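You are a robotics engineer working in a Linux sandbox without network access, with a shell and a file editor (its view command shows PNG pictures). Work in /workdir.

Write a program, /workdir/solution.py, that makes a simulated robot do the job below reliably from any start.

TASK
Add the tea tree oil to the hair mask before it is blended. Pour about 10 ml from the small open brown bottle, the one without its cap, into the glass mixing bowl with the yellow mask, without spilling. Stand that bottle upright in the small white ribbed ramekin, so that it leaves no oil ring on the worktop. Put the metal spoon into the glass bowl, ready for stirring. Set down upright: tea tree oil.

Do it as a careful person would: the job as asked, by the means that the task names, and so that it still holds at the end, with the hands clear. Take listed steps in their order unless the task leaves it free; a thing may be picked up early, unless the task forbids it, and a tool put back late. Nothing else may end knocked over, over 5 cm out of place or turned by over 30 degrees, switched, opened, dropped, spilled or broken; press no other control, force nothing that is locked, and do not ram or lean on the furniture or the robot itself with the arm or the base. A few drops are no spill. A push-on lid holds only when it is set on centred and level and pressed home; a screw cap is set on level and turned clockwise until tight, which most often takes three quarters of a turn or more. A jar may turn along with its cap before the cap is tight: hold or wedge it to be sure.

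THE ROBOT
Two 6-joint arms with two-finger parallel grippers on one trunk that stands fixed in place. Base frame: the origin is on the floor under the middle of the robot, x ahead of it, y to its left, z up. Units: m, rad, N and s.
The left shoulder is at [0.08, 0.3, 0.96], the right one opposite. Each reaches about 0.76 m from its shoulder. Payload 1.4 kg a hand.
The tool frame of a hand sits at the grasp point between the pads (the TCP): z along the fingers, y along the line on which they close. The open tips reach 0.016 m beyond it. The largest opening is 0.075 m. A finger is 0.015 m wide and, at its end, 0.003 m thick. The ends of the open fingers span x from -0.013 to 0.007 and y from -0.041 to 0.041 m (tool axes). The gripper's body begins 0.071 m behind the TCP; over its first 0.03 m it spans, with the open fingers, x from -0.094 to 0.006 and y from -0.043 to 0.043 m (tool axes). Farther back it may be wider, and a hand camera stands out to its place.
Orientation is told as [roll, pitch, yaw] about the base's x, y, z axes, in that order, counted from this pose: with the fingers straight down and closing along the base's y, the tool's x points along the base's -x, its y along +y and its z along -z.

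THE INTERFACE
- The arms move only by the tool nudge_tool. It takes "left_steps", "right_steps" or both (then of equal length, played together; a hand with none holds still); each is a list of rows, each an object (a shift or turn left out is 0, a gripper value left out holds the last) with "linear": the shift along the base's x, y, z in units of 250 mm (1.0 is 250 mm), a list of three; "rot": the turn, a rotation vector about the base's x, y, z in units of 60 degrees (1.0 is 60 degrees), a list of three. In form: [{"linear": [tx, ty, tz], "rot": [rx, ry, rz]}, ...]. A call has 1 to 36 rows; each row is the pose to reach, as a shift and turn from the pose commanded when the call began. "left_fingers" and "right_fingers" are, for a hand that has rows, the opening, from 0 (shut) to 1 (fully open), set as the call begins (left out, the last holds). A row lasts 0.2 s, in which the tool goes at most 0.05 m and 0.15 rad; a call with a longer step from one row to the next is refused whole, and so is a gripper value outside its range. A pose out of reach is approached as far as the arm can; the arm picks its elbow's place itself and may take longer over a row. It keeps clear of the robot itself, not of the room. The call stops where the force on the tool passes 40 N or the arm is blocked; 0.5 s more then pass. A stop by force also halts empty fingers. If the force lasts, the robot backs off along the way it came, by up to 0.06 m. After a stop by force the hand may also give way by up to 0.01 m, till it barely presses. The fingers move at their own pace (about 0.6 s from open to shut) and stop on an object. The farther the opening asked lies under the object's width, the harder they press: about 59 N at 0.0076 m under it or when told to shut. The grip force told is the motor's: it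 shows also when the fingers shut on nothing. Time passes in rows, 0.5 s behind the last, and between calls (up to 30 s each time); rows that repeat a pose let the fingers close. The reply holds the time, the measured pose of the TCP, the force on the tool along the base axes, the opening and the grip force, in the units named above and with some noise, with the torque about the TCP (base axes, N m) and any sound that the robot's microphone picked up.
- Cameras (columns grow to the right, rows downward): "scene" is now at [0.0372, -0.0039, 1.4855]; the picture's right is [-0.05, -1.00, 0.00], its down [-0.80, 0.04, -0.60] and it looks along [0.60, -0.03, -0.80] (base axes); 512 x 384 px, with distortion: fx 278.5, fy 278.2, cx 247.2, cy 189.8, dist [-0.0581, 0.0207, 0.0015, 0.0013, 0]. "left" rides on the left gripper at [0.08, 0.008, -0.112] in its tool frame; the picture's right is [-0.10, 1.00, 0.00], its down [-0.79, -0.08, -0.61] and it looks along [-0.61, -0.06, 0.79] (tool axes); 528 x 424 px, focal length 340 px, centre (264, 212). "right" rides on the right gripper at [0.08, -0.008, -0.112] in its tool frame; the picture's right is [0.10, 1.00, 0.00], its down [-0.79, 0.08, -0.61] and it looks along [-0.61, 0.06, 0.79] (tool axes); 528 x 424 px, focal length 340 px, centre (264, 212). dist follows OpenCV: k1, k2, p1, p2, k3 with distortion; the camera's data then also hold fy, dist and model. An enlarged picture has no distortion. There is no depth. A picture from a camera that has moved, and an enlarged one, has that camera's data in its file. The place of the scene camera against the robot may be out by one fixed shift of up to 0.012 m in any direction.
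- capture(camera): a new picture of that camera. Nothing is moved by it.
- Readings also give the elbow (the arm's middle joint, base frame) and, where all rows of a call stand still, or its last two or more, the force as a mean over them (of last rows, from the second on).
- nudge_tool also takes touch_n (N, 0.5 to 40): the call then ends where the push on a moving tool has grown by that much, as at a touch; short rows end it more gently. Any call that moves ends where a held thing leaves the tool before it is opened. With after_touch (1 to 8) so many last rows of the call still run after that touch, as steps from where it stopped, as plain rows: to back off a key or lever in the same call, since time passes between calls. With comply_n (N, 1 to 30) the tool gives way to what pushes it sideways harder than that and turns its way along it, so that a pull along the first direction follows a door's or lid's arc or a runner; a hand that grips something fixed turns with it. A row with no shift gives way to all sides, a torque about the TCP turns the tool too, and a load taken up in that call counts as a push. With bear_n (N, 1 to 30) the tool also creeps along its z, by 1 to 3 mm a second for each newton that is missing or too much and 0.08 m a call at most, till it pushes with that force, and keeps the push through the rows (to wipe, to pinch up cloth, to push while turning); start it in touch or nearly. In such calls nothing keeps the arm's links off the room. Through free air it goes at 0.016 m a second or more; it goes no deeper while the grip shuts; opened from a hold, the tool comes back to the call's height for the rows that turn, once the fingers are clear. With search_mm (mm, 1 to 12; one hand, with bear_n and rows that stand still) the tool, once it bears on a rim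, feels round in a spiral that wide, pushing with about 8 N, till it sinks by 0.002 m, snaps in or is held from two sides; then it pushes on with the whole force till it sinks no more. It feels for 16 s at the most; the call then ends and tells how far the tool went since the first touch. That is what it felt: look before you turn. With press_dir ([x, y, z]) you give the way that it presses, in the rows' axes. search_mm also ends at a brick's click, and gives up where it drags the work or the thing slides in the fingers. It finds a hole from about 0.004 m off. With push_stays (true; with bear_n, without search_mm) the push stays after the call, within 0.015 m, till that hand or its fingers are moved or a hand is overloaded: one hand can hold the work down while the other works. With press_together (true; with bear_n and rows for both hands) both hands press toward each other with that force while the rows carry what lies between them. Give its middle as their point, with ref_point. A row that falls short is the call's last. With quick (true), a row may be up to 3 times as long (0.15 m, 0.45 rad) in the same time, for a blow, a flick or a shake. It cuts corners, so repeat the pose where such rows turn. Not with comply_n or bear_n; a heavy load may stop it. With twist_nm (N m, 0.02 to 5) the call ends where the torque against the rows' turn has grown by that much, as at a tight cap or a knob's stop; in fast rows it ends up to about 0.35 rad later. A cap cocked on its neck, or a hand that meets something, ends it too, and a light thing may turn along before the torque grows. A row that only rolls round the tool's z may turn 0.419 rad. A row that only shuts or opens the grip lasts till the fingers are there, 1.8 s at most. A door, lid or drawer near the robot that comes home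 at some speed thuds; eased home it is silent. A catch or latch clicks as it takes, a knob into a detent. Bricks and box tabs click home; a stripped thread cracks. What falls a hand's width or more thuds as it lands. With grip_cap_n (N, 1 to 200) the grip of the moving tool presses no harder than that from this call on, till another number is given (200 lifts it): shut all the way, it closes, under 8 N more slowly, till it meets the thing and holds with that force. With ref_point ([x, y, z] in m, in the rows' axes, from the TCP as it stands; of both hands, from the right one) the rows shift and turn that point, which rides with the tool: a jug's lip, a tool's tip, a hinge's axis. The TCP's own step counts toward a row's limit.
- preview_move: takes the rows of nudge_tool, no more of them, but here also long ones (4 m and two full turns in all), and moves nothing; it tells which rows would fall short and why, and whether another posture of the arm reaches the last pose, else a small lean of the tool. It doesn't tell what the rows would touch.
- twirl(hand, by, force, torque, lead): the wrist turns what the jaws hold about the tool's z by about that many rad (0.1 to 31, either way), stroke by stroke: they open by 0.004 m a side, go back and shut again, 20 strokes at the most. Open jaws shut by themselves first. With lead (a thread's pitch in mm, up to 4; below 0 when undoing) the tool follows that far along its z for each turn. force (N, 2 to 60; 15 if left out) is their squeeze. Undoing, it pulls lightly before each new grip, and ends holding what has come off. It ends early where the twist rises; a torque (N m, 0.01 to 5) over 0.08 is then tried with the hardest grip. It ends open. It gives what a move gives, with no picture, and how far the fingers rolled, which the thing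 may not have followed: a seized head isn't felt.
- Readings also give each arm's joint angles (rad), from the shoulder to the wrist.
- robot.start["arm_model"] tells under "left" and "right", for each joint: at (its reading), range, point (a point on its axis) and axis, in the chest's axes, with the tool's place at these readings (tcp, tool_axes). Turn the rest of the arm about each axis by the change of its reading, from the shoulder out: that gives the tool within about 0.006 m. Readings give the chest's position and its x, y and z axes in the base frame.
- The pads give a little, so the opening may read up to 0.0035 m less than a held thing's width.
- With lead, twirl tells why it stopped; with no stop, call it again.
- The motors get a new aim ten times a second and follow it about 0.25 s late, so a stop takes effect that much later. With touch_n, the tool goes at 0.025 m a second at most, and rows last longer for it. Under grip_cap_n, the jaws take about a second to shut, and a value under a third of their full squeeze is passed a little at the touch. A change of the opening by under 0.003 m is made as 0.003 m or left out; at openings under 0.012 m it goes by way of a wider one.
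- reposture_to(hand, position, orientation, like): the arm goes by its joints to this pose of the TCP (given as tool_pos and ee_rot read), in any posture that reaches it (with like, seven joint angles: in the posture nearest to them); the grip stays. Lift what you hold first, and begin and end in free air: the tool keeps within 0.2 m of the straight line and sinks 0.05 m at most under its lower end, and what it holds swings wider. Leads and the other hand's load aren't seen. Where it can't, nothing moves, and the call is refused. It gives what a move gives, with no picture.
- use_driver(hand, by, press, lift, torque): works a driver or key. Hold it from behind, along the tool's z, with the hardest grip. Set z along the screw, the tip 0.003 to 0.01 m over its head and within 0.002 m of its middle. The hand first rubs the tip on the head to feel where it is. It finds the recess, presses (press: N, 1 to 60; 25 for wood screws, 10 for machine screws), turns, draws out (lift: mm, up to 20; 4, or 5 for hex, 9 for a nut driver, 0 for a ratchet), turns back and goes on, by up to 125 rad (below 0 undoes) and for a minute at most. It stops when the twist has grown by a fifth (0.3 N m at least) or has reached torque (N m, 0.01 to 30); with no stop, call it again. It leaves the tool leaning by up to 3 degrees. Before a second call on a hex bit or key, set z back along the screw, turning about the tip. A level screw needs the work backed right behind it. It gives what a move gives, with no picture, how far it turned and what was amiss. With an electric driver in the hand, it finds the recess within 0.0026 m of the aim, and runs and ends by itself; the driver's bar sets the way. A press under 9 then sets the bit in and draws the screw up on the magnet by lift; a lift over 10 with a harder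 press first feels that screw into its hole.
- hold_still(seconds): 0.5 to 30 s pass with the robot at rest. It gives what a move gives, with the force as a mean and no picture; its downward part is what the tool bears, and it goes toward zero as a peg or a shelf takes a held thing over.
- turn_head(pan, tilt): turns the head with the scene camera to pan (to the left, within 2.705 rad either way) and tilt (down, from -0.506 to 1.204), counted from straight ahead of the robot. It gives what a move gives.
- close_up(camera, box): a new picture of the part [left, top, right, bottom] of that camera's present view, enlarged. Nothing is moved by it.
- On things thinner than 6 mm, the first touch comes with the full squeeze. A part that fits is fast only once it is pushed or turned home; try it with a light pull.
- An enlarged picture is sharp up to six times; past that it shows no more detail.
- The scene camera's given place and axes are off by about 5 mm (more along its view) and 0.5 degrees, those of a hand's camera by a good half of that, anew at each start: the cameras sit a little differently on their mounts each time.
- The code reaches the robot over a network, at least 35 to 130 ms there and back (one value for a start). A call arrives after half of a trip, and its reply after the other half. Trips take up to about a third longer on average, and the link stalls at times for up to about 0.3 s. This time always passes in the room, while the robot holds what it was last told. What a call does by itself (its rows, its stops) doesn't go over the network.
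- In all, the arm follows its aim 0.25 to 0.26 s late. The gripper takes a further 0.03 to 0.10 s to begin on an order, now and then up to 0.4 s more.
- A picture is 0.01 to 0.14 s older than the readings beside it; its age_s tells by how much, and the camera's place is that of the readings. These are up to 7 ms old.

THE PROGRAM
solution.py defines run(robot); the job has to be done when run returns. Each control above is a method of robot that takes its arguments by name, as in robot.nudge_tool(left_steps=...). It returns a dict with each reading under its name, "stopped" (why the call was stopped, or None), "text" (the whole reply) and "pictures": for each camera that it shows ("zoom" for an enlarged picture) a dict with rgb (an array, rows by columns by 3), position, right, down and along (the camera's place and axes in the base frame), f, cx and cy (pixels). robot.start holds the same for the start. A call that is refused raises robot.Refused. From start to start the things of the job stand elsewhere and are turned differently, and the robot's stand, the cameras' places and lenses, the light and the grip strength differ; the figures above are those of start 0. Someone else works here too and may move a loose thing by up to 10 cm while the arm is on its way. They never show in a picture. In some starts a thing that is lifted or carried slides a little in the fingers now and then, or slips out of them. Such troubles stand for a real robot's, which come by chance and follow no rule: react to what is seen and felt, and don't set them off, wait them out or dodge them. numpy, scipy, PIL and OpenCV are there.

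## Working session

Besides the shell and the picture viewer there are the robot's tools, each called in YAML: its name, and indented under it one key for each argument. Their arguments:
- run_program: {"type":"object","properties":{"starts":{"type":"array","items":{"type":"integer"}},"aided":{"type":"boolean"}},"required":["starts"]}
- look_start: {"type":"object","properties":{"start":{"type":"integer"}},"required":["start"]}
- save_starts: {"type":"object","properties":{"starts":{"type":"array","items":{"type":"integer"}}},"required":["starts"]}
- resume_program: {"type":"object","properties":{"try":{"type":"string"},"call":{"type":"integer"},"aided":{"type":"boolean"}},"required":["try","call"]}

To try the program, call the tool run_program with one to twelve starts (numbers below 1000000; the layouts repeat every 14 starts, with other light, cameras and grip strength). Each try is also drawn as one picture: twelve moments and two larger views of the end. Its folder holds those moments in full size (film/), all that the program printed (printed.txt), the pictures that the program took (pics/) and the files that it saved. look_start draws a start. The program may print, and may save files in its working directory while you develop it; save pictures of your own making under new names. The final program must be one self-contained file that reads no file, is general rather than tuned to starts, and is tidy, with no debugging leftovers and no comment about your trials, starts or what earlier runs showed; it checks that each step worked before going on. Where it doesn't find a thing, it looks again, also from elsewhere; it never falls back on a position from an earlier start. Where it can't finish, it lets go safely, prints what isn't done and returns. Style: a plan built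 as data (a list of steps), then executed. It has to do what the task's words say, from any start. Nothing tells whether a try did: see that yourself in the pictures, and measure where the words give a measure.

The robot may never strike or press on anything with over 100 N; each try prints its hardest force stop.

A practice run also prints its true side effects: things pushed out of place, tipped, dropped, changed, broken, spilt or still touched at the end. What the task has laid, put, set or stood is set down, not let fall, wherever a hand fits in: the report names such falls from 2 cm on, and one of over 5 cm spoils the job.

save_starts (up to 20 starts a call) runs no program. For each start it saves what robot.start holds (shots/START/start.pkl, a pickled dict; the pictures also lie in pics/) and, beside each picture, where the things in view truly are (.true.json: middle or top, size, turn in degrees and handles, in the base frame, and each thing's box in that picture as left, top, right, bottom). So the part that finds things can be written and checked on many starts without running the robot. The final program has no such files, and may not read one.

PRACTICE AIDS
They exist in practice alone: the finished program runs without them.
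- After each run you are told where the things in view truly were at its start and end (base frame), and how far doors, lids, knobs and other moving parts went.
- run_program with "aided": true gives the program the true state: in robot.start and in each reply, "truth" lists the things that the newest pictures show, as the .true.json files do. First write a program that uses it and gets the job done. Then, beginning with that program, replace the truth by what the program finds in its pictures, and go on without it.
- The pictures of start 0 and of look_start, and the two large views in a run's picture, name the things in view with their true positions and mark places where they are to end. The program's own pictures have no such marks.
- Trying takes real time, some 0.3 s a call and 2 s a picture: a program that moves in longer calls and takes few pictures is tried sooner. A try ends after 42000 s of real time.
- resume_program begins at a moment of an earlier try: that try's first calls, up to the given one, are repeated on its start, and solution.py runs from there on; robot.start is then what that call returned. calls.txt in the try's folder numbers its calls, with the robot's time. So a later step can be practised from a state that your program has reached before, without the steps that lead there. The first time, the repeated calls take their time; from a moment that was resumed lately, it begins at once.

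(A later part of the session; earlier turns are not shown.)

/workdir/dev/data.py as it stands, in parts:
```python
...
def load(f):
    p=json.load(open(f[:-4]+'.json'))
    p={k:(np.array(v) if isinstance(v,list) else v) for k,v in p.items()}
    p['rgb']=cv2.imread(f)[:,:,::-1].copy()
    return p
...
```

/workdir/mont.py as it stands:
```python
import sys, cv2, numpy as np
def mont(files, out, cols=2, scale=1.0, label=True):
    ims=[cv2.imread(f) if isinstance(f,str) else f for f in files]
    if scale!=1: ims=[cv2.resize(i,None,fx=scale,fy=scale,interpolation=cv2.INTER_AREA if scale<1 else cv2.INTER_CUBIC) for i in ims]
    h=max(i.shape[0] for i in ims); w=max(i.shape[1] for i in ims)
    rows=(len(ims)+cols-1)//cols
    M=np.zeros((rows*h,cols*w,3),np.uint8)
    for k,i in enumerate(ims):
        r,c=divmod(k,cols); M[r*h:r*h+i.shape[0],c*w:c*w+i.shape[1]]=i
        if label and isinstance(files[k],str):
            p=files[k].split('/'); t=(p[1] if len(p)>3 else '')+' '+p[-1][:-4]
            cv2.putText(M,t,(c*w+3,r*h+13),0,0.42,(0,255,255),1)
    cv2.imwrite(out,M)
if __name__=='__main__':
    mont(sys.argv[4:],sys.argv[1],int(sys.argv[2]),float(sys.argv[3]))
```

View /workdir/tmp/a.png

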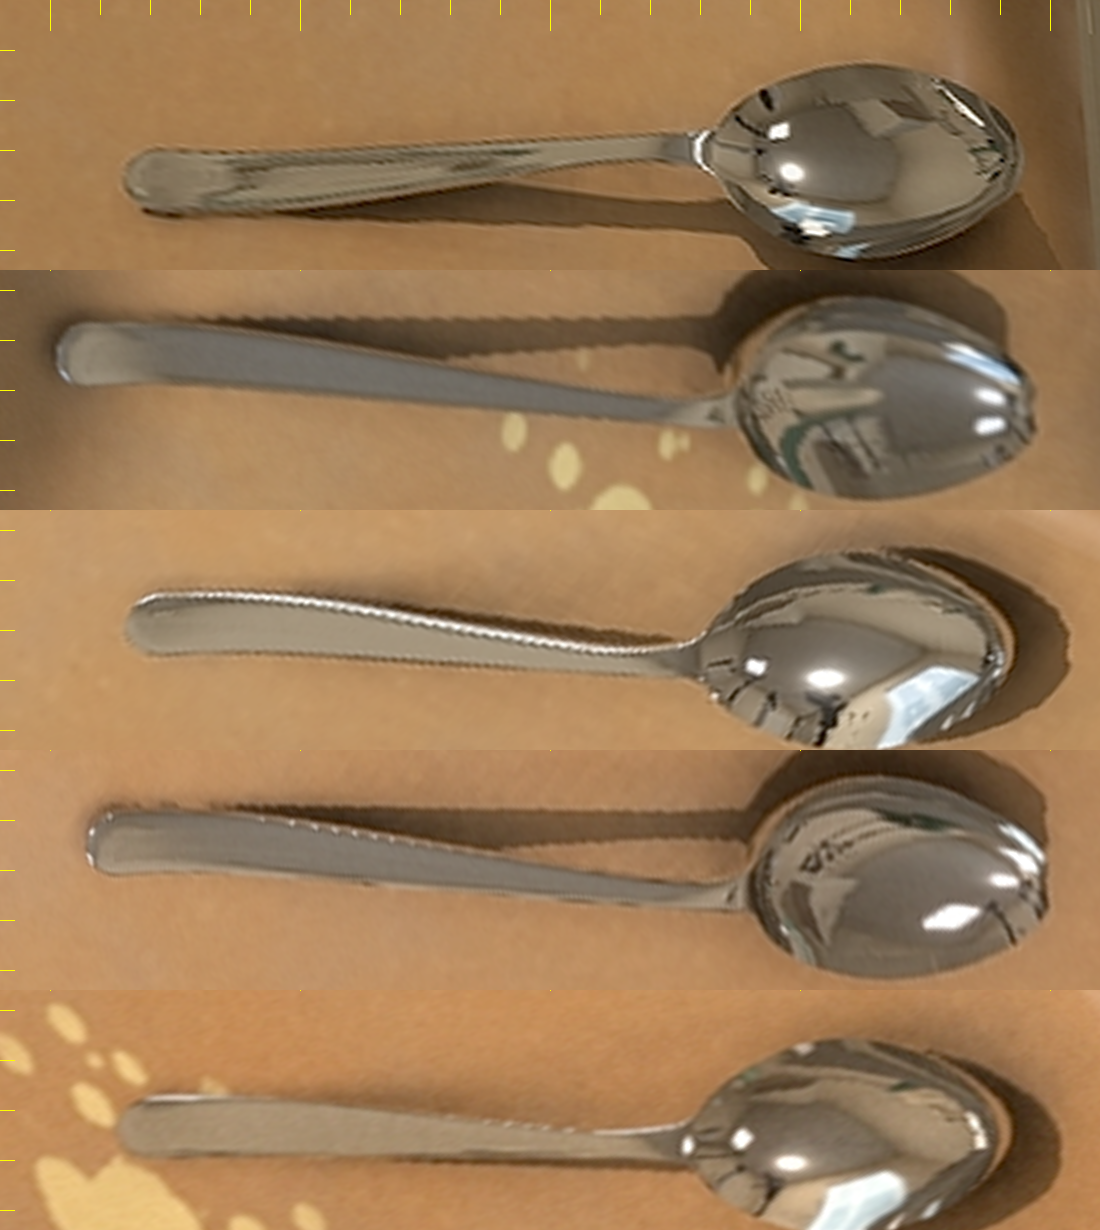

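```bash
cd /workdir; ls; ls dev runs; cat dev/base.py; cat dev/motion.py; cat dev/vision.py
```

```text
dev
mont.py
pics
runs
shots
solution.py
start0
tmp
dev:
__pycache__
base.py
data.py
motion.py
t1.py
t10.py
t11.py
t12.py
t13.py
t2.py
t3.py
t4.py
t5.py
t6.py
t7.py
t8.py
t9.py
vision.py

runs:
002_start1
003_start0
004_start0
005_start0
006_start0
006_start1
006_start10
006_start11
006_start2
006_start3
006_start4
006_start5
006_start6
006_start7
006_start8
006_start9
import numpy as np
import cv2
from scipy.spatial.transform import Rotation as Rot, Slerp
from scipy import optimize, ndimage

UP = np.array([0.0, 0.0, 1.0])
HOME_AXES = np.diag([-1.0, 1.0, -1.0])
JOINTS = [0, 1, 3, 4, 5, 6]

def unit(v):
    v = np.asarray(v, float)
    return v / np.linalg.norm(v)

def rotv(v):
    return cv2.Rodrigues(np.asarray(v, float))[0]

def logr(R):
    return Rot.from_matrix(R).as_rotvec()

def tool_axes(heading, lean, roll=0.0):
    """Fingers leaning forward from straight down by `lean`, toward `heading`."""
    return rotv(UP * heading) @ rotv([0, -lean, 0]) @ HOME_AXES @ rotv([0, 0, roll])

class Kin:
    def __init__(self, model, chest):
        self.at = np.array(model['at'])[JOINTS]
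        self.lim = np.array(model['range'])[JOINTS]
        self.point = np.array(model['point'])[JOINTS] + chest
        self.axis = np.array([unit(model['axis'][j]) for j in JOINTS])
        self.tcp = np.array(model['tcp']) + chest
        self.axes = Rot.from_matrix(np.array(model['tool_axes']).T).as_matrix()

    def fk(self, q, full=False):
        R, t = np.eye(3), np.zeros(3)
        pts, axs = [], []
        for k in range(6):
            pts.append(R @ self.point[k] + t)
            axs.append(R @ self.axis[k])
            S = rotv(self.axis[k] * (q[k] - self.at[k]))
            t = t + R @ (self.point[k] - S @ self.point[k])
            R = R @ S
        if full:
            return R @ self.tcp + t, R @ self.axes, np.array(pts), np.array(axs)
        return R @ self.tcp + t, R @ self.axes

    def ik(self, p, R, q0):
        q = np.array(q0, float)
        for _ in range(40):
            p1, R1, pts, axs = self.fk(q, True)
            e = np.r_[p - p1, 0.2 * cv2.Rodrigues(R @ R1.T)[0].ravel()]
            if np.abs(e).max() < 1e-4:
                return q
            J = np.vstack([np.cross(axs, p1 - pts).T, 0.2 * axs.T])
            d = np.linalg.solve(J.T @ J + 1e-5 * np.eye(6), J.T @ e)
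            q += d * min(1.0, 0.4 / np.abs(d).max())
        return None

    def margin(self, q):
        return -1.0 if q is None else min((q - self.lim[:, 0]).min(), (self.lim[:, 1] - q).min())
from base import *
import pickle

class Rig:
    def __init__(self, robot):
        self.robot = robot
        self.now = dict(robot.start)
        m = robot.start.get('arm_model')
        if m is None:
            m = pickle.load(open('/workdir/shots/0/start.pkl', 'rb'))['arm_model']
        self.kin = {h: Kin(m[h], np.array(robot.start.get('chest position', [0, 0, .96]))) for h in ('left', 'right')}
        self.log = []
        if 'left_tool_pos' not in self.now:
            self.call('hold_still', seconds=0.5)

    def call(self, name, **kw):
        r = getattr(self.robot, name)(**kw)
        self.now.update(r)
        return r

    def pose(self, h):
        return np.array(self.now[h + '_tool_pos']), Rot.from_euler('xyz', self.now[h + '_ee_rot']).as_matrix() @ HOME_AXES

    def q(self, h):
        return np.array(self.now[h + '_joint angles'])[JOINTS]

    def rows(self, h, poses, step=0.04, turn=0.12):
        p0, R0 = self.pose(h)
        out = []
        pa, Ra = p0, R0
        for pb, Rb in poses:
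            w = logr(Rb @ Ra.T)
            n = max(1, int(np.ceil(max(np.linalg.norm(pb - pa) / step, np.linalg.norm(w) / turn))))
            for i in range(1, n + 1):
                out.append((pa + (pb - pa) * i / n, rotv(w * i / n) @ Ra))
            pa, Ra = pb, Rb
        return out

    def play(self, h, poses, step=0.04, turn=0.12, **kw):
        path = self.rows(h, poses, step, turn)
        pa, Ra = self.pose(h)
        r = None
        while path:
            part, path = path[:30], path[30:]
            rows = [{'linear': ((p - pa) / 0.25).tolist(), 'rot': (logr(R @ Ra.T) / (np.pi / 3)).tolist()} for p, R in part]
            r = self.call('nudge_tool', **{h + '_steps': rows}, **kw)
            pa, Ra = part[-1]
            if r['stopped'] or 'out of reach' in r['text']:
                print('!!', r['stopped'], [l for l in r['text'].split('\n') if 'reach' in l])
            if r['stopped']:
                break
        return r

    def joint_move(self, h, q1, **kw):
        q0 = self.q(h)
        n = max(2, int(np.abs(q1 - q0).max() / 0.08))
        K = self.kin[h]
        return self.play(h, [K.fk(q0 + (q1 - q0) * i / n) for i in range(1, n + 1)], **kw)

    def shot(self, cam):
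        r = self.call('capture', camera=cam)
        p = r['pictures'][cam]
        self.log.append((cam, p, {k: v for k, v in self.now.items() if k not in ('pictures',)}))
        return p

    def zoom(self, cam, pic, X, half):
        u, v = project(pic, np.array(X))
        d = (np.array(X) - pic['position']) @ pic['along']
        w = half * pic['f'] / d
        H, W = pic['rgb'].shape[:2]
        hh = w * H / W
        u = np.clip(u, w, W - w); v = np.clip(v, hh, H - hh)
        r = self.call('close_up', camera=cam, box=[int(u - w), int(v - hh), int(u + w), int(v + hh)])
        p = r['pictures']['zoom']
        self.log.append((cam + '_zoom', p, {k: v for k, v in self.now.items() if k not in ('pictures',)}))
        return p

    def save(self):
        pickle.dump(self.log, open('log.pkl', 'wb'))

def project(p, X):
    d = np.asarray(X, float) - p['position']
    z = d @ p['along']
    x, y = d @ p['right'] / z, d @ p['down'] / z
    if 'dist' in p:
        k1, k2, p1, p2, k3 = p['dist']
        r2 = x * x + y * y
        g = 1 + k1 * r2 + k2 * r2 ** 2 + k3 * r2 ** 3
        x, y = x * g + 2 * p1 * x * y + p2 * (r2 + 2 * x * x), y * g + p1 * (r2 + 2 * y * y) + 2 * p2 * x * y
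    return np.stack([p['cx'] + p['f'] * x, p['cy'] + p.get('fy', p['f']) * y], -1)
from base import *

WORKTOP = 0.90

class Picture:
    """An undistorted picture with its camera, and edge fields for fitting outlines."""

    def __init__(self, data):
        self.rgb = np.asarray(data['rgb'])
        self.pos = np.array(data['position'], float)
        self.axes = Rot.from_matrix(np.array([data['right'], data['down'], data['along']]).T).as_matrix()
        self.f, self.centre = float(data['f']), np.array([data['cx'], data['cy']], float) - 0.5
        self.size = np.array(self.rgb.shape[1::-1])
        self.hidden = None
        self._fields = {}

    def project(self, X):
        d = (np.asarray(X, float) - self.pos) @ self.axes
        return self.centre + self.f * d[..., :2] / np.maximum(d[..., 2:], 1e-3)

    def depth(self, X):
        return (np.asarray(X, float) - self.pos) @ self.axes[:, 2]

    def ray(self, uv):
        xy = (np.asarray(uv, float) - self.centre) / self.f
        return np.concatenate([xy, np.ones_like(xy[..., :1])], -1) @ self.axes.T

    def on_level(self, uv, z):
        d = self.ray(uv)
        return self.pos + d * (z - self.pos[2]) / d[..., 2:]

    def field(self, sigma):
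        """Edge direction as a doubled-angle vector whose length saturates at 1."""
        if sigma not in self._fields:
            im = np.log(self.rgb.astype(np.float32) + 20)
            im = cv2.GaussianBlur(im, (0, 0), min(sigma, 1.0))
            gx, gy = cv2.Sobel(im, -1, 1, 0) / 8, cv2.Sobel(im, -1, 0, 1) / 8
            xx, yy, xy = (gx * gx).sum(2), (gy * gy).sum(2), (gx * gy).sum(2)
            floor = max(6 * np.median(xx + yy), 0.02 ** 2)
            f = np.dstack([xx - yy, 2 * xy]) / (xx + yy + floor)[..., None]
            f *= np.minimum((xx + yy) / floor / 30, 1)[..., None] ** 0.12
            if self.hidden is not None:
                f[self.hidden] = 0
            self._fields[sigma] = cv2.GaussianBlur(f, (0, 0), sigma) if sigma > 1 else f
        return self._fields[sigma]

    def marks(self, outline):
        """Pixels of an outline and their normals as doubled-angle vectors."""
        pts, tan, w = outline
        uv = self.project(pts)
        t = self.project(pts + 1e-4 * tan) - uv
        t /= np.linalg.norm(t, axis=1, keepdims=True) + 1e-12
        return uv, np.stack([t[:, 1] ** 2 - t[:, 0] ** 2, -2 * t[:, 0] * t[:, 1]], 1) * (w / w.sum())[:, None]

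    def score(self, outline, sigma=1.0):
        uv, n = self.marks(outline)
        f = self.field(sigma)
        return sum(ndimage.map_coordinates(f[..., k], uv.T[::-1], order=1) @ n[:, k] for k in (0, 1))

    def slide(self, outline, reach, sigma=1.5):
        """Best score of the outline over pixel shifts within reach, and that shift."""
        uv, n = self.marks(outline)
        f = self.field(sigma)
        r = int(reach)
        total = np.zeros((2 * r + 1, 2 * r + 1), np.float32)
        for (u, v), nk in zip(np.round(uv).astype(int), n.astype(np.float32)):
            u0, u1, v0, v1 = max(u - r, 0), min(u + r + 1, self.size[0]), max(v - r, 0), min(v + r + 1, self.size[1])
            if u0 < u1 and v0 < v1:
                total[v0 - v + r:v1 - v + r, u0 - u + r:u1 - u + r] += f[v0:v1, u0:u1] @ nk
        j, i = np.unravel_index(total.argmax(), total.shape)
        return float(total[j, i]), np.array([i - r, j - r], float)

    def polish(self, shape, x0, steps, sigmas=(2.0, 1.0)):
        """Parameters near x0 for which shape(x) lies best on the edges, and the score."""
        x, steps = np.array(x0, float), np.array(steps, float)
        for sigma in sigmas:
            simplex = np.vstack([np.zeros(len(x)), np.eye(len(x)) * sigma])
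            res = optimize.minimize(lambda d: -self.score(shape(x + d * steps), sigma), np.zeros(len(x)),
                                    method='Nelder-Mead', options=dict(initial_simplex=simplex, xatol=0.05, fatol=1e-3))
            x = x + res.x * steps
        return x, -res.fun


def join(*parts):
    return tuple(np.concatenate(p) for p in zip(*parts))


class Lathe:
    """Outline of a round thing: its side profile, and rings as (z, radius, from, to, weight), 0 rad facing the eye."""

    def __init__(self, profile, rings, spacing):
        z, r = np.array(profile).T
        s = np.r_[0, np.cumsum(np.hypot(np.diff(z), np.diff(r)))]
        at = np.arange(spacing / 2, s[-1], spacing)
        self.z, self.r = np.interp(at, s, z), np.interp(at, s, r)
        self.slope = (np.interp(at + 5e-4, s, r) - np.interp(at - 5e-4, s, r)) / np.maximum(np.interp(at + 5e-4, s, z) - np.interp(at - 5e-4, s, z), 1e-5)
        self.rings = np.array([(zz, rr, a, w) for zz, rr, a0, a1, w in rings
                               for a in np.linspace(a0, a1, max(3, int(rr * (a1 - a0) / spacing)))])

    def outline(self, foot, axis, eye):
        to_eye = eye - foot
        high = to_eye @ axis
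        e1 = to_eye - high * axis
        far = np.linalg.norm(e1)
        e1 = e1 / far
        e2 = np.cross(axis, e1)
        c = (self.r + self.slope * (high - self.z)) / far
        seen = (np.abs(c) < 1).astype(float)
        c = np.clip(c, -1, 1)
        parts = []
        for side in (-1, 1):
            out = np.outer(c, e1) + np.outer(side * np.sqrt(1 - c * c), e2)
            parts.append((foot + np.outer(self.z, axis) + out * self.r[:, None], axis + out * self.slope[:, None], seen))
        z, r, a, w = self.rings.T
        out = np.outer(np.cos(a), e1) + np.outer(np.sin(a), e2)
        parts.append((foot + np.outer(z, axis) + out * r[:, None], np.cross(axis, out), w))
        return join(*parts)


PI = np.pi
BOTTLE = Lathe([(0.002, 0.0154), (0.004, 0.0159), (0.0425, 0.0159), (0.047, 0.0149), (0.051, 0.0127), (0.0575, 0.009),
                (0.0595, 0.0104), (0.0615, 0.0086), (0.067, 0.0086), (0.069, 0.009), (0.079, 0.009)],
               [(0.0795, 0.0084, -PI, PI, 0.7), (0.001, 0.0146, -1.3, 1.3, 1.0), (0.0595, 0.0104, -1.4, 1.4, 0.5),
                (0.040, 0.016, -1.3, 1.3, 0.6), (0.0045, 0.016, -1.3, 1.3, 0.4)], 0.002)
BOWL = Lathe([(0.03, 0.063), (0.05, 0.0745), (0.068, 0.0805)], [(0.074, 0.0842, -PI, PI, 1.0), (0.074, 0.0807, -PI, PI, 1.0)], 0.006)
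RAMEKIN = Lathe([(0.003, 0.0416), (0.038, 0.0436)], [(0.0445, 0.045, 1.2, 2 * PI - 1.2, 1.0), (0.0455, 0.0405, -PI, PI, 0.6), (0.001, 0.0406, -1.3, 1.3, 1.0)], 0.004)


def fit_lathe(pic, model, foot, axis, reach, scales, rolls=(0.0,), tilts=(0.0,), free_axis=False):
    """Foot and axis of a round thing that lies within `reach` of the guess, and the score of the fit."""
    mid = model.z.mean()
    centre = foot + axis * mid
    view = unit(centre - pic.pos)
    side = unit(np.cross(view, axis))
    best = None
    for scale in scales:
        c = pic.pos + (centre - pic.pos) * scale
        for roll in rolls:
            for tilt in tilts:
                a = rotv(view * roll + side * tilt) @ axis
                s, shift = pic.slide(model.outline(c - a * mid, a, pic.pos), reach * pic.f / pic.depth(centre), 2.0)
                if best is None or s > best[0]:
                    best = s, pic.pos + pic.ray(pic.project(c) + shift) * pic.depth(c), a
    _, centre, axis = best
    view = unit(centre - pic.pos)
    side = unit(np.cross(view, axis))
    frame = np.array([side, np.cross(view, side), view])
    pixel = pic.depth(centre) / pic.f
    extent = max(model.r.max(), mid)

    def place(x):
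        a = rotv(view * x[3] + side * x[4]) @ axis if free_axis else axis
        return centre + x[:3] @ frame - a * mid, a

    steps = [pixel, pixel, pixel * pic.depth(centre) / extent] + [pixel / extent, 2 * pixel / extent] * free_axis
    x, score = pic.polish(lambda x: model.outline(*place(x), pic.pos), np.zeros(len(steps)), steps)
    return (*place(x), score)
```

```bash
cd /workdir; cat solution.py; cat dev/data.py dev/mont.py; ls runs/006_start0 runs/006_start0/pics; ls shots/0 shots/0/pics
```

```text
import sys
sys.path.insert(0, '/workdir/dev')
from motion import *
np.set_printoptions(precision=4,suppress=True,linewidth=150)

def run(robot):
    g = Rig(robot)
    for h, s in (('left', 1), ('right', -1)):
        p, R = g.pose(h)
        K = g.kin[h]
        if p[2] < 1.0:
            g.play(h, [(np.array([p[0], p[1], 0.97]), R), (np.array([p[0], p[1], 1.06]), rotv([0,-0.4,0])@R)])
        g.joint_move(h, K.ik(np.array([0.26, s*0.60, 1.13]), tool_axes(s*0.98, 0.7), K.at))
    g.call('turn_head', pan=0.0, tilt=0.88)
    p = g.shot('scene')
    T = {t['name']: t for t in robot.start['truth']}
    T.update({t['name']: t for t in g.now['truth']})
    rng = np.random.default_rng()
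    for y in (0.24, -0.02, -0.3):
        g.zoom('scene', p, [0.55, y, 0.92], 0.24)
    for n, half in (('tea tree oil bottle', .07), ('glass mixing bowl', .14), ('ramekin', .1), ('spoon', .16)):
        g.zoom('scene', p, np.array(T[n]['centre']) + rng.normal(0, .004, 3), half)
    pickle.dump(T, open('truth.pkl', 'wb'))
    K = g.kin['left']
    b = np.array(T['tea tree oil bottle']['centre']); b[2] = 0.9
    hb = np.arctan2(b[1] - .3, b[0] - .06)
    obs = [(np.array(T[n]['centre'][:2]), r) for n, r in (('glass mixing bowl', .085), ('ramekin', .045), ('lid', .012)) if n in T]
    best = None
    for dh in np.radians(np.arange(-40, 41, 5)):
        d = np.array([np.cos(hb + dh), np.sin(hb + dh)])
        n = np.array([-d[1], d[0]])
        pts = [b[:2] - d * s for s in (0.14, 0.16, 0.19)] + [b[:2] - d * 0.08 + n * s for s in (-.04, .04)]
        c = min(np.linalg.norm(x - o) - r for x in pts for o, r in obs)
        sc = min(c, 0.05) - 0.01 * abs(dh)
        if best is None or sc > best[0]: best = (sc, hb + dh)
    hd = best[1]
    d = np.array([np.cos(hd), np.sin(hd), 0])
    g.joint_move('left', K.ik(b - 0.07 * d + UP * 0.2, tool_axes(hd, 0.7), K.at), left_fingers=1)
    for back, up, lean in ((0.07, 0.13, 0.7), (0.045, 0.09, 0.95)):
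        g.play('left', [(b - back * d + UP * up, tool_axes(hd, lean))], step=0.025)
        p = g.shot('left')
    g.zoom('left', p, b + UP * 0.06, 0.085)
    g.play('left', [(b - 0.045 * d + UP * 0.2, tool_axes(hd, 0.7))])
    c = np.array(T['ramekin']['centre']); c[2] = 0.9
    hd = np.arctan2(c[1] - .3, c[0] - .06); d = np.array([np.cos(hd), np.sin(hd), 0])
    g.joint_move('left', K.ik(c - 0.03 * d + UP * 0.2, tool_axes(hd, 0.7), K.at))
    g.play('left', [(c - 0.03 * d + UP * 0.15, tool_axes(hd, 0.7))])
    g.shot('left')
    g.play('left', [(c - 0.03 * d + UP * 0.2, tool_axes(hd, 0.7))])
    K = g.kin['right']
    c = np.array(T['spoon']['centre']); c[2] = 0.9
    hd = np.arctan2(c[1] + .3, c[0] - .06); d = np.array([np.cos(hd), np.sin(hd), 0])
    q = K.ik(c - 0.06 * d + UP * 0.14, tool_axes(hd, 0.3), K.at)
    if K.margin(q) > 0:
        g.joint_move('right', q)
        g.shot('right')
    else: print('no spoon view', q)
    g.save()
import sys; sys.path.insert(0,'/workdir/dev'); sys.path.insert(0,'/workdir')
import glob, json, pickle, os
import numpy as np, cv2
from mont import mont
np.set_printoptions(precision=4,suppress=True,linewidth=170)
def load(f):
    p=json.load(open(f[:-4]+'.json'))
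    p={k:(np.array(v) if isinstance(v,list) else v) for k,v in p.items()}
    p['rgb']=cv2.imread(f)[:,:,::-1].copy()
    return p
def pics(run): return [(os.path.basename(f)[4:-4],load(f)) for f in sorted(glob.glob(run+'/pics/*.png')) if not os.path.basename(f).startswith('000')]
def show(p,gam=0.75): return np.ascontiguousarray((255*(p['rgb'][:,:,::-1]/255.)**gam).astype(np.uint8))
def draw(pic,outline,im=None,s=1,col=(255,255,0)):
    if im is None:
        im=np.ascontiguousarray((255*(pic.rgb[:,:,::-1]/255.)**0.75).astype(np.uint8))
        im=cv2.resize(im,None,fx=s,fy=s,interpolation=cv2.INTER_CUBIC)
    for (u,v),w in zip(pic.project(outline[0]),outline[2]):
        if w>0 and abs(u)<1e4 and abs(v)<1e4: cv2.circle(im,(int(((u+.5)*s-.5)*16),int(((v+.5)*s-.5)*16)),16,col,-1,cv2.LINE_AA,4)
    return im
runs/006_start0:
calls.txt
film
film.png
log.pkl
pics
printed.txt
solution.py
truth.pkl

runs/006_start0/pics:
000_left.json
000_left.png
000_right.json
000_right.png
000_scene.json
000_scene.png
007_scene.json
007_scene.png
008_zoom.json
008_zoom.png
009_zoom.json
009_zoom.png
010_zoom.json
010_zoom.png
011_zoom.json
011_zoom.png
012_zoom.json
012_zoom.png
013_zoom.json
013_zoom.png
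014_zoom.json
014_zoom.png
018_left.json
018_left.png
020_left.json
020_left.png
021_zoom.json
021_zoom.png
026_left.json
026_left.png
029_right.json
029_right.png
shots/0:
pics
start.pkl

shots/0/pics:
000_left.json
000_left.png
000_left.true.json
000_right.json
000_right.png
000_right.true.json
000_scene.json
000_scene.png
000_scene.true.jsoncat: dev/mont.py: No such file or directory
```

```bash
cd /workdir; cat mont.py; cat runs/005_start0/solution.py; cat runs/005_start0/printed.txt | head -60; python3 -c "
import pickle
T=pickle.load(open('runs/006_start0/truth.pkl','rb'))
for k,v in T.items(): print(k,v)
"
```

```text
import sys, cv2, numpy as np
def mont(files, out, cols=2, scale=1.0, label=True):
    ims=[cv2.imread(f) if isinstance(f,str) else f for f in files]
    if scale!=1: ims=[cv2.resize(i,None,fx=scale,fy=scale,interpolation=cv2.INTER_AREA if scale<1 else cv2.INTER_CUBIC) for i in ims]
    h=max(i.shape[0] for i in ims); w=max(i.shape[1] for i in ims)
    rows=(len(ims)+cols-1)//cols
    M=np.zeros((rows*h,cols*w,3),np.uint8)
    for k,i in enumerate(ims):
        r,c=divmod(k,cols); M[r*h:r*h+i.shape[0],c*w:c*w+i.shape[1]]=i
        if label and isinstance(files[k],str):
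            p=files[k].split('/'); t=(p[1] if len(p)>3 else '')+' '+p[-1][:-4]
            cv2.putText(M,t,(c*w+3,r*h+13),0,0.42,(0,255,255),1)
    cv2.imwrite(out,M)
if __name__=='__main__':
    mont(sys.argv[4:],sys.argv[1],int(sys.argv[2]),float(sys.argv[3]))
import sys
sys.path.insert(0, '/workdir/dev')
from motion import *
np.set_printoptions(precision=4,suppress=True,linewidth=150)
def tr(r,n='tea tree oil bottle'):
    for t in r['truth']:
        if t['name']==n: return {k:v for k,v in t.items() if k!='name'}

def run(robot):
    g = Rig(robot)
    T = {t['name']: t for t in robot.start['truth']}
    for h, s in (('left', 1), ('right', -1)):
        p, R = g.pose(h)
        g.play(h, [(np.array([p[0], p[1], 1.02]), R)])
    K = g.kin['right']
    g.joint_move('right', K.ik(np.array([0.3, -0.62, 1.12]), tool_axes(-0.9, 0.7), K.at))
    K = g.kin['left']
    g.call('turn_head', pan=0.0, tilt=0.85)
    b = np.array([0.540, 0.024, 0.9556])
    hb = np.arctan2(b[1] - .3, b[0] - .06)
    th = 0.95
    R = tool_axes(hb, th)
    d = np.array([np.cos(hb), np.sin(hb), 0])
    g.joint_move('left', K.ik(b - 0.06 * d + UP * 0.12, R, K.at), left_fingers=1)
    g.play('left', [(b - 0.05 * d + UP * 0.02, R)])
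    g.play('left', [(b - 0.04 * d + UP * 0.005, R)])
    p = g.shot('left')
    g.play('left', [(b, R)], step=0.01)
    g.play('left', [(b, R)], step=0.01)
    p = g.shot('left'); print(tr(g.now))
    g.call('nudge_tool', left_steps=[{}]*7, left_fingers=0, grip_cap_n=30)
    print(g.now['text'])
    p = g.shot('left'); print(tr(g.now))
    g.play('left', [(b+UP*0.14, R)], step=0.02)
    p = g.shot('left'); print(tr(g.now), g.pose('left')[0])
    g.zoom('left', p, g.pose('left')[0]+UP*0.01, 0.07)
    w = np.array(T['glass mixing bowl']['centre']); hw = np.arctan2(w[1]-.3, w[0]-.06)
    Lm = 0.05
    lip = np.array([w[0], w[1], 1.07]) - 0.015*np.array([np.cos(hw), np.sin(hw), 0])
    def pour_pose(tilt):
        Rb = rotv(UP*(hw+np.radians(100))) @ rotv([0, tilt, 0])
        return lip - Rb@UP*Lm + UP*0.07*max(0,np.cos(tilt))**2, Rb @ tool_axes(np.radians(-70), th)
    g.play('left', [pour_pose(0)], step=0.03)
    KR = g.kin['right']
    Rr = tool_axes(0.55, 0.9)
    cam = np.array([w[0], w[1], 1.05]) - 0.26*np.array([np.cos(.55), np.sin(.55), 0]) + UP*0.04
    pr = cam - Rr @ [0.08, -0.008, -0.112]
    pr = np.array([w[0]-0.06, w[1]-0.17, 1.08]); Rr = tool_axes(1.1, 0.85)
    q = KR.ik(pr, Rr, KR.at); print(q, KR.margin(q))
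    g.joint_move('right', q)
    last = 0
    for a in [30, 50, 60, 66, 70, 74, 78, 82, 86, 90, 94, 98]:
        g.play('left', [pour_pose(np.radians(x)) for x in np.linspace(last, a, 6)[1:]], turn=0.08)
        last = a
        ps = g.shot('scene')
        P = pour_pose(np.radians(a))[0]
        print(a, g.now['t'], tr(g.now), g.pose('left')[0], [l for l in g.now['text'].split('\n') if 'sound' in l or 'hear' in l])
        g.zoom('scene', ps, lip-UP*0.06, 0.12)
        g.shot('left')
        g.shot('right')
    g.play('left', [pour_pose(np.radians(x)) for x in np.linspace(last, 0, 12)[1:]])
    p = g.shot('left'); print(tr(g.now), g.pose('left')[0])
    g.zoom('left', p, g.pose('left')[0]+UP*0.01, 0.07)
    g.shot('right')
    ps = g.shot('scene')
    g.zoom('scene', ps, lip-UP*0.06, 0.12)
    g.save()
{'centre': [0.544, 0.037, 0.94], 'size': [0.032, 0.032, 0.08], 'yaw': 18.0, 'tilt': 0, 'foot_top_z': [0.9, 0.98]}
t: 18.2
left_tool_pos: [0.541, 0.0243, 0.9557]
left_ee_rot: [-0.003, -0.949, -0.515]
left_ft_force: [-2.8, 2.4, 0.1]
left_mean force: [-3.49, 1.82, -0.03]
left_torque: [0.0, -0.01, 0.02]
left_opening: 0.0304
left_gripper_force: 27.4
left_joint angles: [0.52, 0.475, 0.0, 1.59, 0.127, 1.571, 0.002]
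left_elbow: [0.182, 0.2301, 1.1952]
right_tool_pos: [0.3002, -0.6168, 1.122]
right_ee_rot: [0.0, -0.7, -0.904]
right_ft_force: [-1.1, 3.2, -2.7]
right_mean force: [-1.41, 2.66, -2.69]
right_torque: [0.05, 0.03, -0.04]
right_opening: 0.075
right_gripper_force: 0.1
right_joint angles: [-0.927, 0.117, 0.0, 1.234, 1.093, 1.557, -0.017]
right_elbow: [0.0911, -0.3409, 1.222]
left joints allow a turn about the tool's z of: [2.094, -2.094]
chest position: [0.0001, 0.0, 0.96]
chest axes: [[1.0, 0.0, 0.0], [0.0, 1.0, 0.0], [0.0, 0.0, 1.0]]
head pan, tilt: [0.002, 0.85]
{'centre': [0.544, 0.037, 0.94], 'size': [0.032, 0.032, 0.08], 'yaw': 18.0, 'tilt': 0, 'foot_top_z': [0.9, 0.98]}
{'centre': [0.543, 0.038, 1.077], 'size': [0.032, 0.032, 0.08], 'yaw': 18.0, 'tilt': 0, 'foot_top_z': [1.037, 1.117]} [0.5395 0.0248 1.0924]
!! None ['left hand out of reach, approached as far as the arm can: row 4 (row 4: the arm is stretched; short by 0.018 m and 0.035 rad)']
[-0.2149  0.3729  1.0812  1.4069  0.7571 -1.1932] 0.12899548974550634
!! None ['left hand out of reach, approached as far as the arm can: row 1 (row 1: the arm is stretched; short by 0.016 m and 0.052 rad)']
30 28.9 {'centre': [0.523, -0.048, 1.06], 'size': [0.032, 0.032, 0.08], 'yaw': 30.0, 'tilt': 3, 'foot_top_z': [1.019, 1.101]} [ 0.5237 -0.0711  1.085 ] []
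!! None ['left hand out of reach, approached as far as the arm can: row 1 (row 1: the arm is stretched; short by 0.005 m and 0.035 rad)']
50 30.5 {'centre': [0.521, -0.051, 1.057], 'size': [0.032, 0.032, 0.08], 'yaw': 30.0, 'tilt': 2, 'foot_top_z': [1.017, 1.098]} [ 0.5212 -0.0732  1.0817] []
!! None ['left hand out of reach, approached as far as the arm can: row 2 (row 2: the arm is stretched; short by 0.007 m and 0.07 rad)']
60 31.9 {'centre': [0.516, -0.058, 1.054], 'size': [0.032, 0.032, 0.08], 'yaw': 31.0, 'tilt': 3, 'foot_top_z': [1.013, 1.095]} [ 0.516  -0.0775  1.0504] []
66 36.3 {'centre': [0.506, -0.14, 1.059], 'size': [0.032, 0.032, 0.08], 'yaw': 30.0, 'tilt': 62, 'foot_top_z': [1.022, 1.095]} [ 0.4957 -0.1557  1.0816] []
70 38.5 {'centre': [0.502, -0.139, 1.042], 'size': [0.032, 0.032, 0.08], 'yaw': 22.0, 'tilt': 67, 'foot_top_z': [1.008, 1.077]} [ 0.4905 -0.1539  1.0638] []
74 40.5 {'centre': [0.503, -0.14, 1.043], 'size': [0.032, 0.032, 0.08], 'yaw': 17.0, 'tilt': 71, 'foot_top_z': [1.011, 1.075]} [ 0.4911 -0.1544  1.0646] []
78 42.5 {'centre': [0.505, -0.142, 1.036], 'size': [0.032, 0.032, 0.08], 'yaw': 13.0, 'tilt': 75, 'foot_top_z': [1.006, 1.065]} [ 0.4922 -0.1561  1.0582] []
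82 44.5 {'centre': [0.505, -0.142, 1.042], 'size': [0.032, 0.032, 0.08], 'yaw': 5.0, 'tilt': 79, 'foot_top_z': [1.015, 1.069]} [ 0.4905 -0.1557  1.0642] []
86 46.4 {'centre': [0.505, -0.144, 1.048], 'size': [0.032, 0.032, 0.08], 'yaw': -5.0, 'tilt': 83, 'foot_top_z': [1.024, 1.073]} [ 0.4906 -0.157   1.0711] []
90 48.4 {'centre': [0.506, -0.143, 1.044], 'size': [0.032, 0.032, 0.08], 'yaw': -15.0, 'tilt': 87, 'foot_top_z': [1.021, 1.066]} [ 0.4902 -0.1567  1.0675] []
94 50.4 {'centre': [0.508, -0.144, 1.053], 'size': [0.032, 0.032, 0.08], 'yaw': -31.0, 'tilt': 91, 'foot_top_z': [1.033, 1.074]} [ 0.4904 -0.1557  1.0767] []
98 52.6 {'centre': [0.509, -0.145, 1.054], 'size': [0.032, 0.032, 0.08], 'yaw': -43.0, 'tilt': 95, 'foot_top_z': [1.031, 1.077]} [ 0.4907 -0.1556  1.0783] []
!! None ['left hand out of reach, approached as far as the arm can: row 14 (row 14: the arm is stretched; short by 0.006 m and 0.087 rad)']
{'centre': [0.496, -0.109, 1.03], 'size': [0.032, 0.032, 0.08], 'yaw': 38.0, 'tilt': 38, 'foot_top_z': [0.987, 1.073]} [ 0.4972 -0.1364  1.0948]
tea tree oil bottle {'name': 'tea tree oil bottle', 'centre': [0.544, 0.037, 0.94], 'size': [0.032, 0.032, 0.08], 'yaw': 18.0, 'tilt': 0, 'foot_top_z': [0.9, 0.98]}
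glass mixing bowl {'name': 'glass mixing bowl', 'centre': [0.528, -0.124, 0.937], 'size': [0.169, 0.166, 0.075], 'yaw': 174.0, 'tilt': 0, 'foot_top_z': [0.9, 0.975]}
ramekin {'name': 'ramekin', 'centre': [0.543, 0.285, 0.923], 'size': [0.09, 0.088, 0.046], 'yaw': 140.0, 'tilt': 0, 'foot_top_z': [0.9, 0.946]}
spoon {'name': 'spoon', 'centre': [0.513, -0.382, 0.909], 'size': [0.189, 0.039, 0.018], 'yaw': 162.0, 'tilt': 0, 'foot_top_z': [0.9, 0.918], 'handles': [[0.538, -0.39, 0.908]]}
lid {'name': 'lid', 'centre': [0.45, 0.1, 0.909], 'size': [0.024, 0.024, 0.018], 'yaw': -90.0, 'tilt': 0, 'foot_top_z': [0.9, 0.918]}
silicone spatula {'name': 'silicone spatula', 'centre': [0.668, 0.26, 0.906], 'size': [0.266, 0.054, 0.013], 'yaw': -87.0, 'tilt': 0, 'foot_top_z': [0.9, 0.913], 'handles': [[0.665, 0.309, 0.907]]}
top left kitchen unit drawer {'name': 'top left kitchen unit drawer', 'centre': [0.628, 0.478, 0.77], 'handles': [[0.382, 0.478, 0.787]], 'moves': 'slides', 'axis': [-1.0, 0.0, 0.0], 'now': 0.0, 'shut_open': [0.0, 0.475]}
middle kitchen unit cupboard door {'name': 'middle kitchen unit cupboard door', 'centre': [0.429, -0.371, 0.505], 'handles': [[0.382, -0.208, 0.736]], 'moves': 'turns', 'axis': [0.0, 0.0, 1.0], 'pivot': [0.42, -0.57, 0.504], 'now': 0.0, 'shut_open': [0.0, 94.0]}
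hand mixer {'name': 'hand mixer', 'centre': [0.704, -0.383, 0.988], 'size': [0.18, 0.102, 0.125], 'yaw': -88.0, 'tilt': 90, 'foot_top_z': [0.898, 1.078], 'handles': [[0.695, -0.431, 0.959]]}
left beater {'name': 'left beater', 'centre': [0.674, -0.258, 1.051], 'size': [0.04, 0.04, 0.168], 'yaw': 90.0, 'tilt': 90, 'foot_top_z': [1.031, 1.071]}
right beater {'name': 'right beater', 'centre': [0.717, -0.258, 1.051], 'size': [0.039, 0.039, 0.168], 'yaw': 90.0, 'tilt': 90, 'foot_top_z': [1.032, 1.071]}
second left kitchen unit drawer {'name': 'second left kitchen unit drawer', 'centre': [0.628, 0.478, 0.628], 'handles': [[0.382, 0.478, 0.645]], 'moves': 'slides', 'axis': [-1.0, 0.0, 0.0], 'now': 0.0, 'shut_open': [0.0, 0.475]}
kitchen scale tare button {'name': 'kitchen scale tare button', 'centre': [0.673, 0.569, 0.919], 'handles': [[0.673, 0.569, 0.921]], 'moves': 'slides', 'axis': [0.0, 0.0, -1.0], 'now': -0.0, 'shut_open': [0.0, 0.002]}
```

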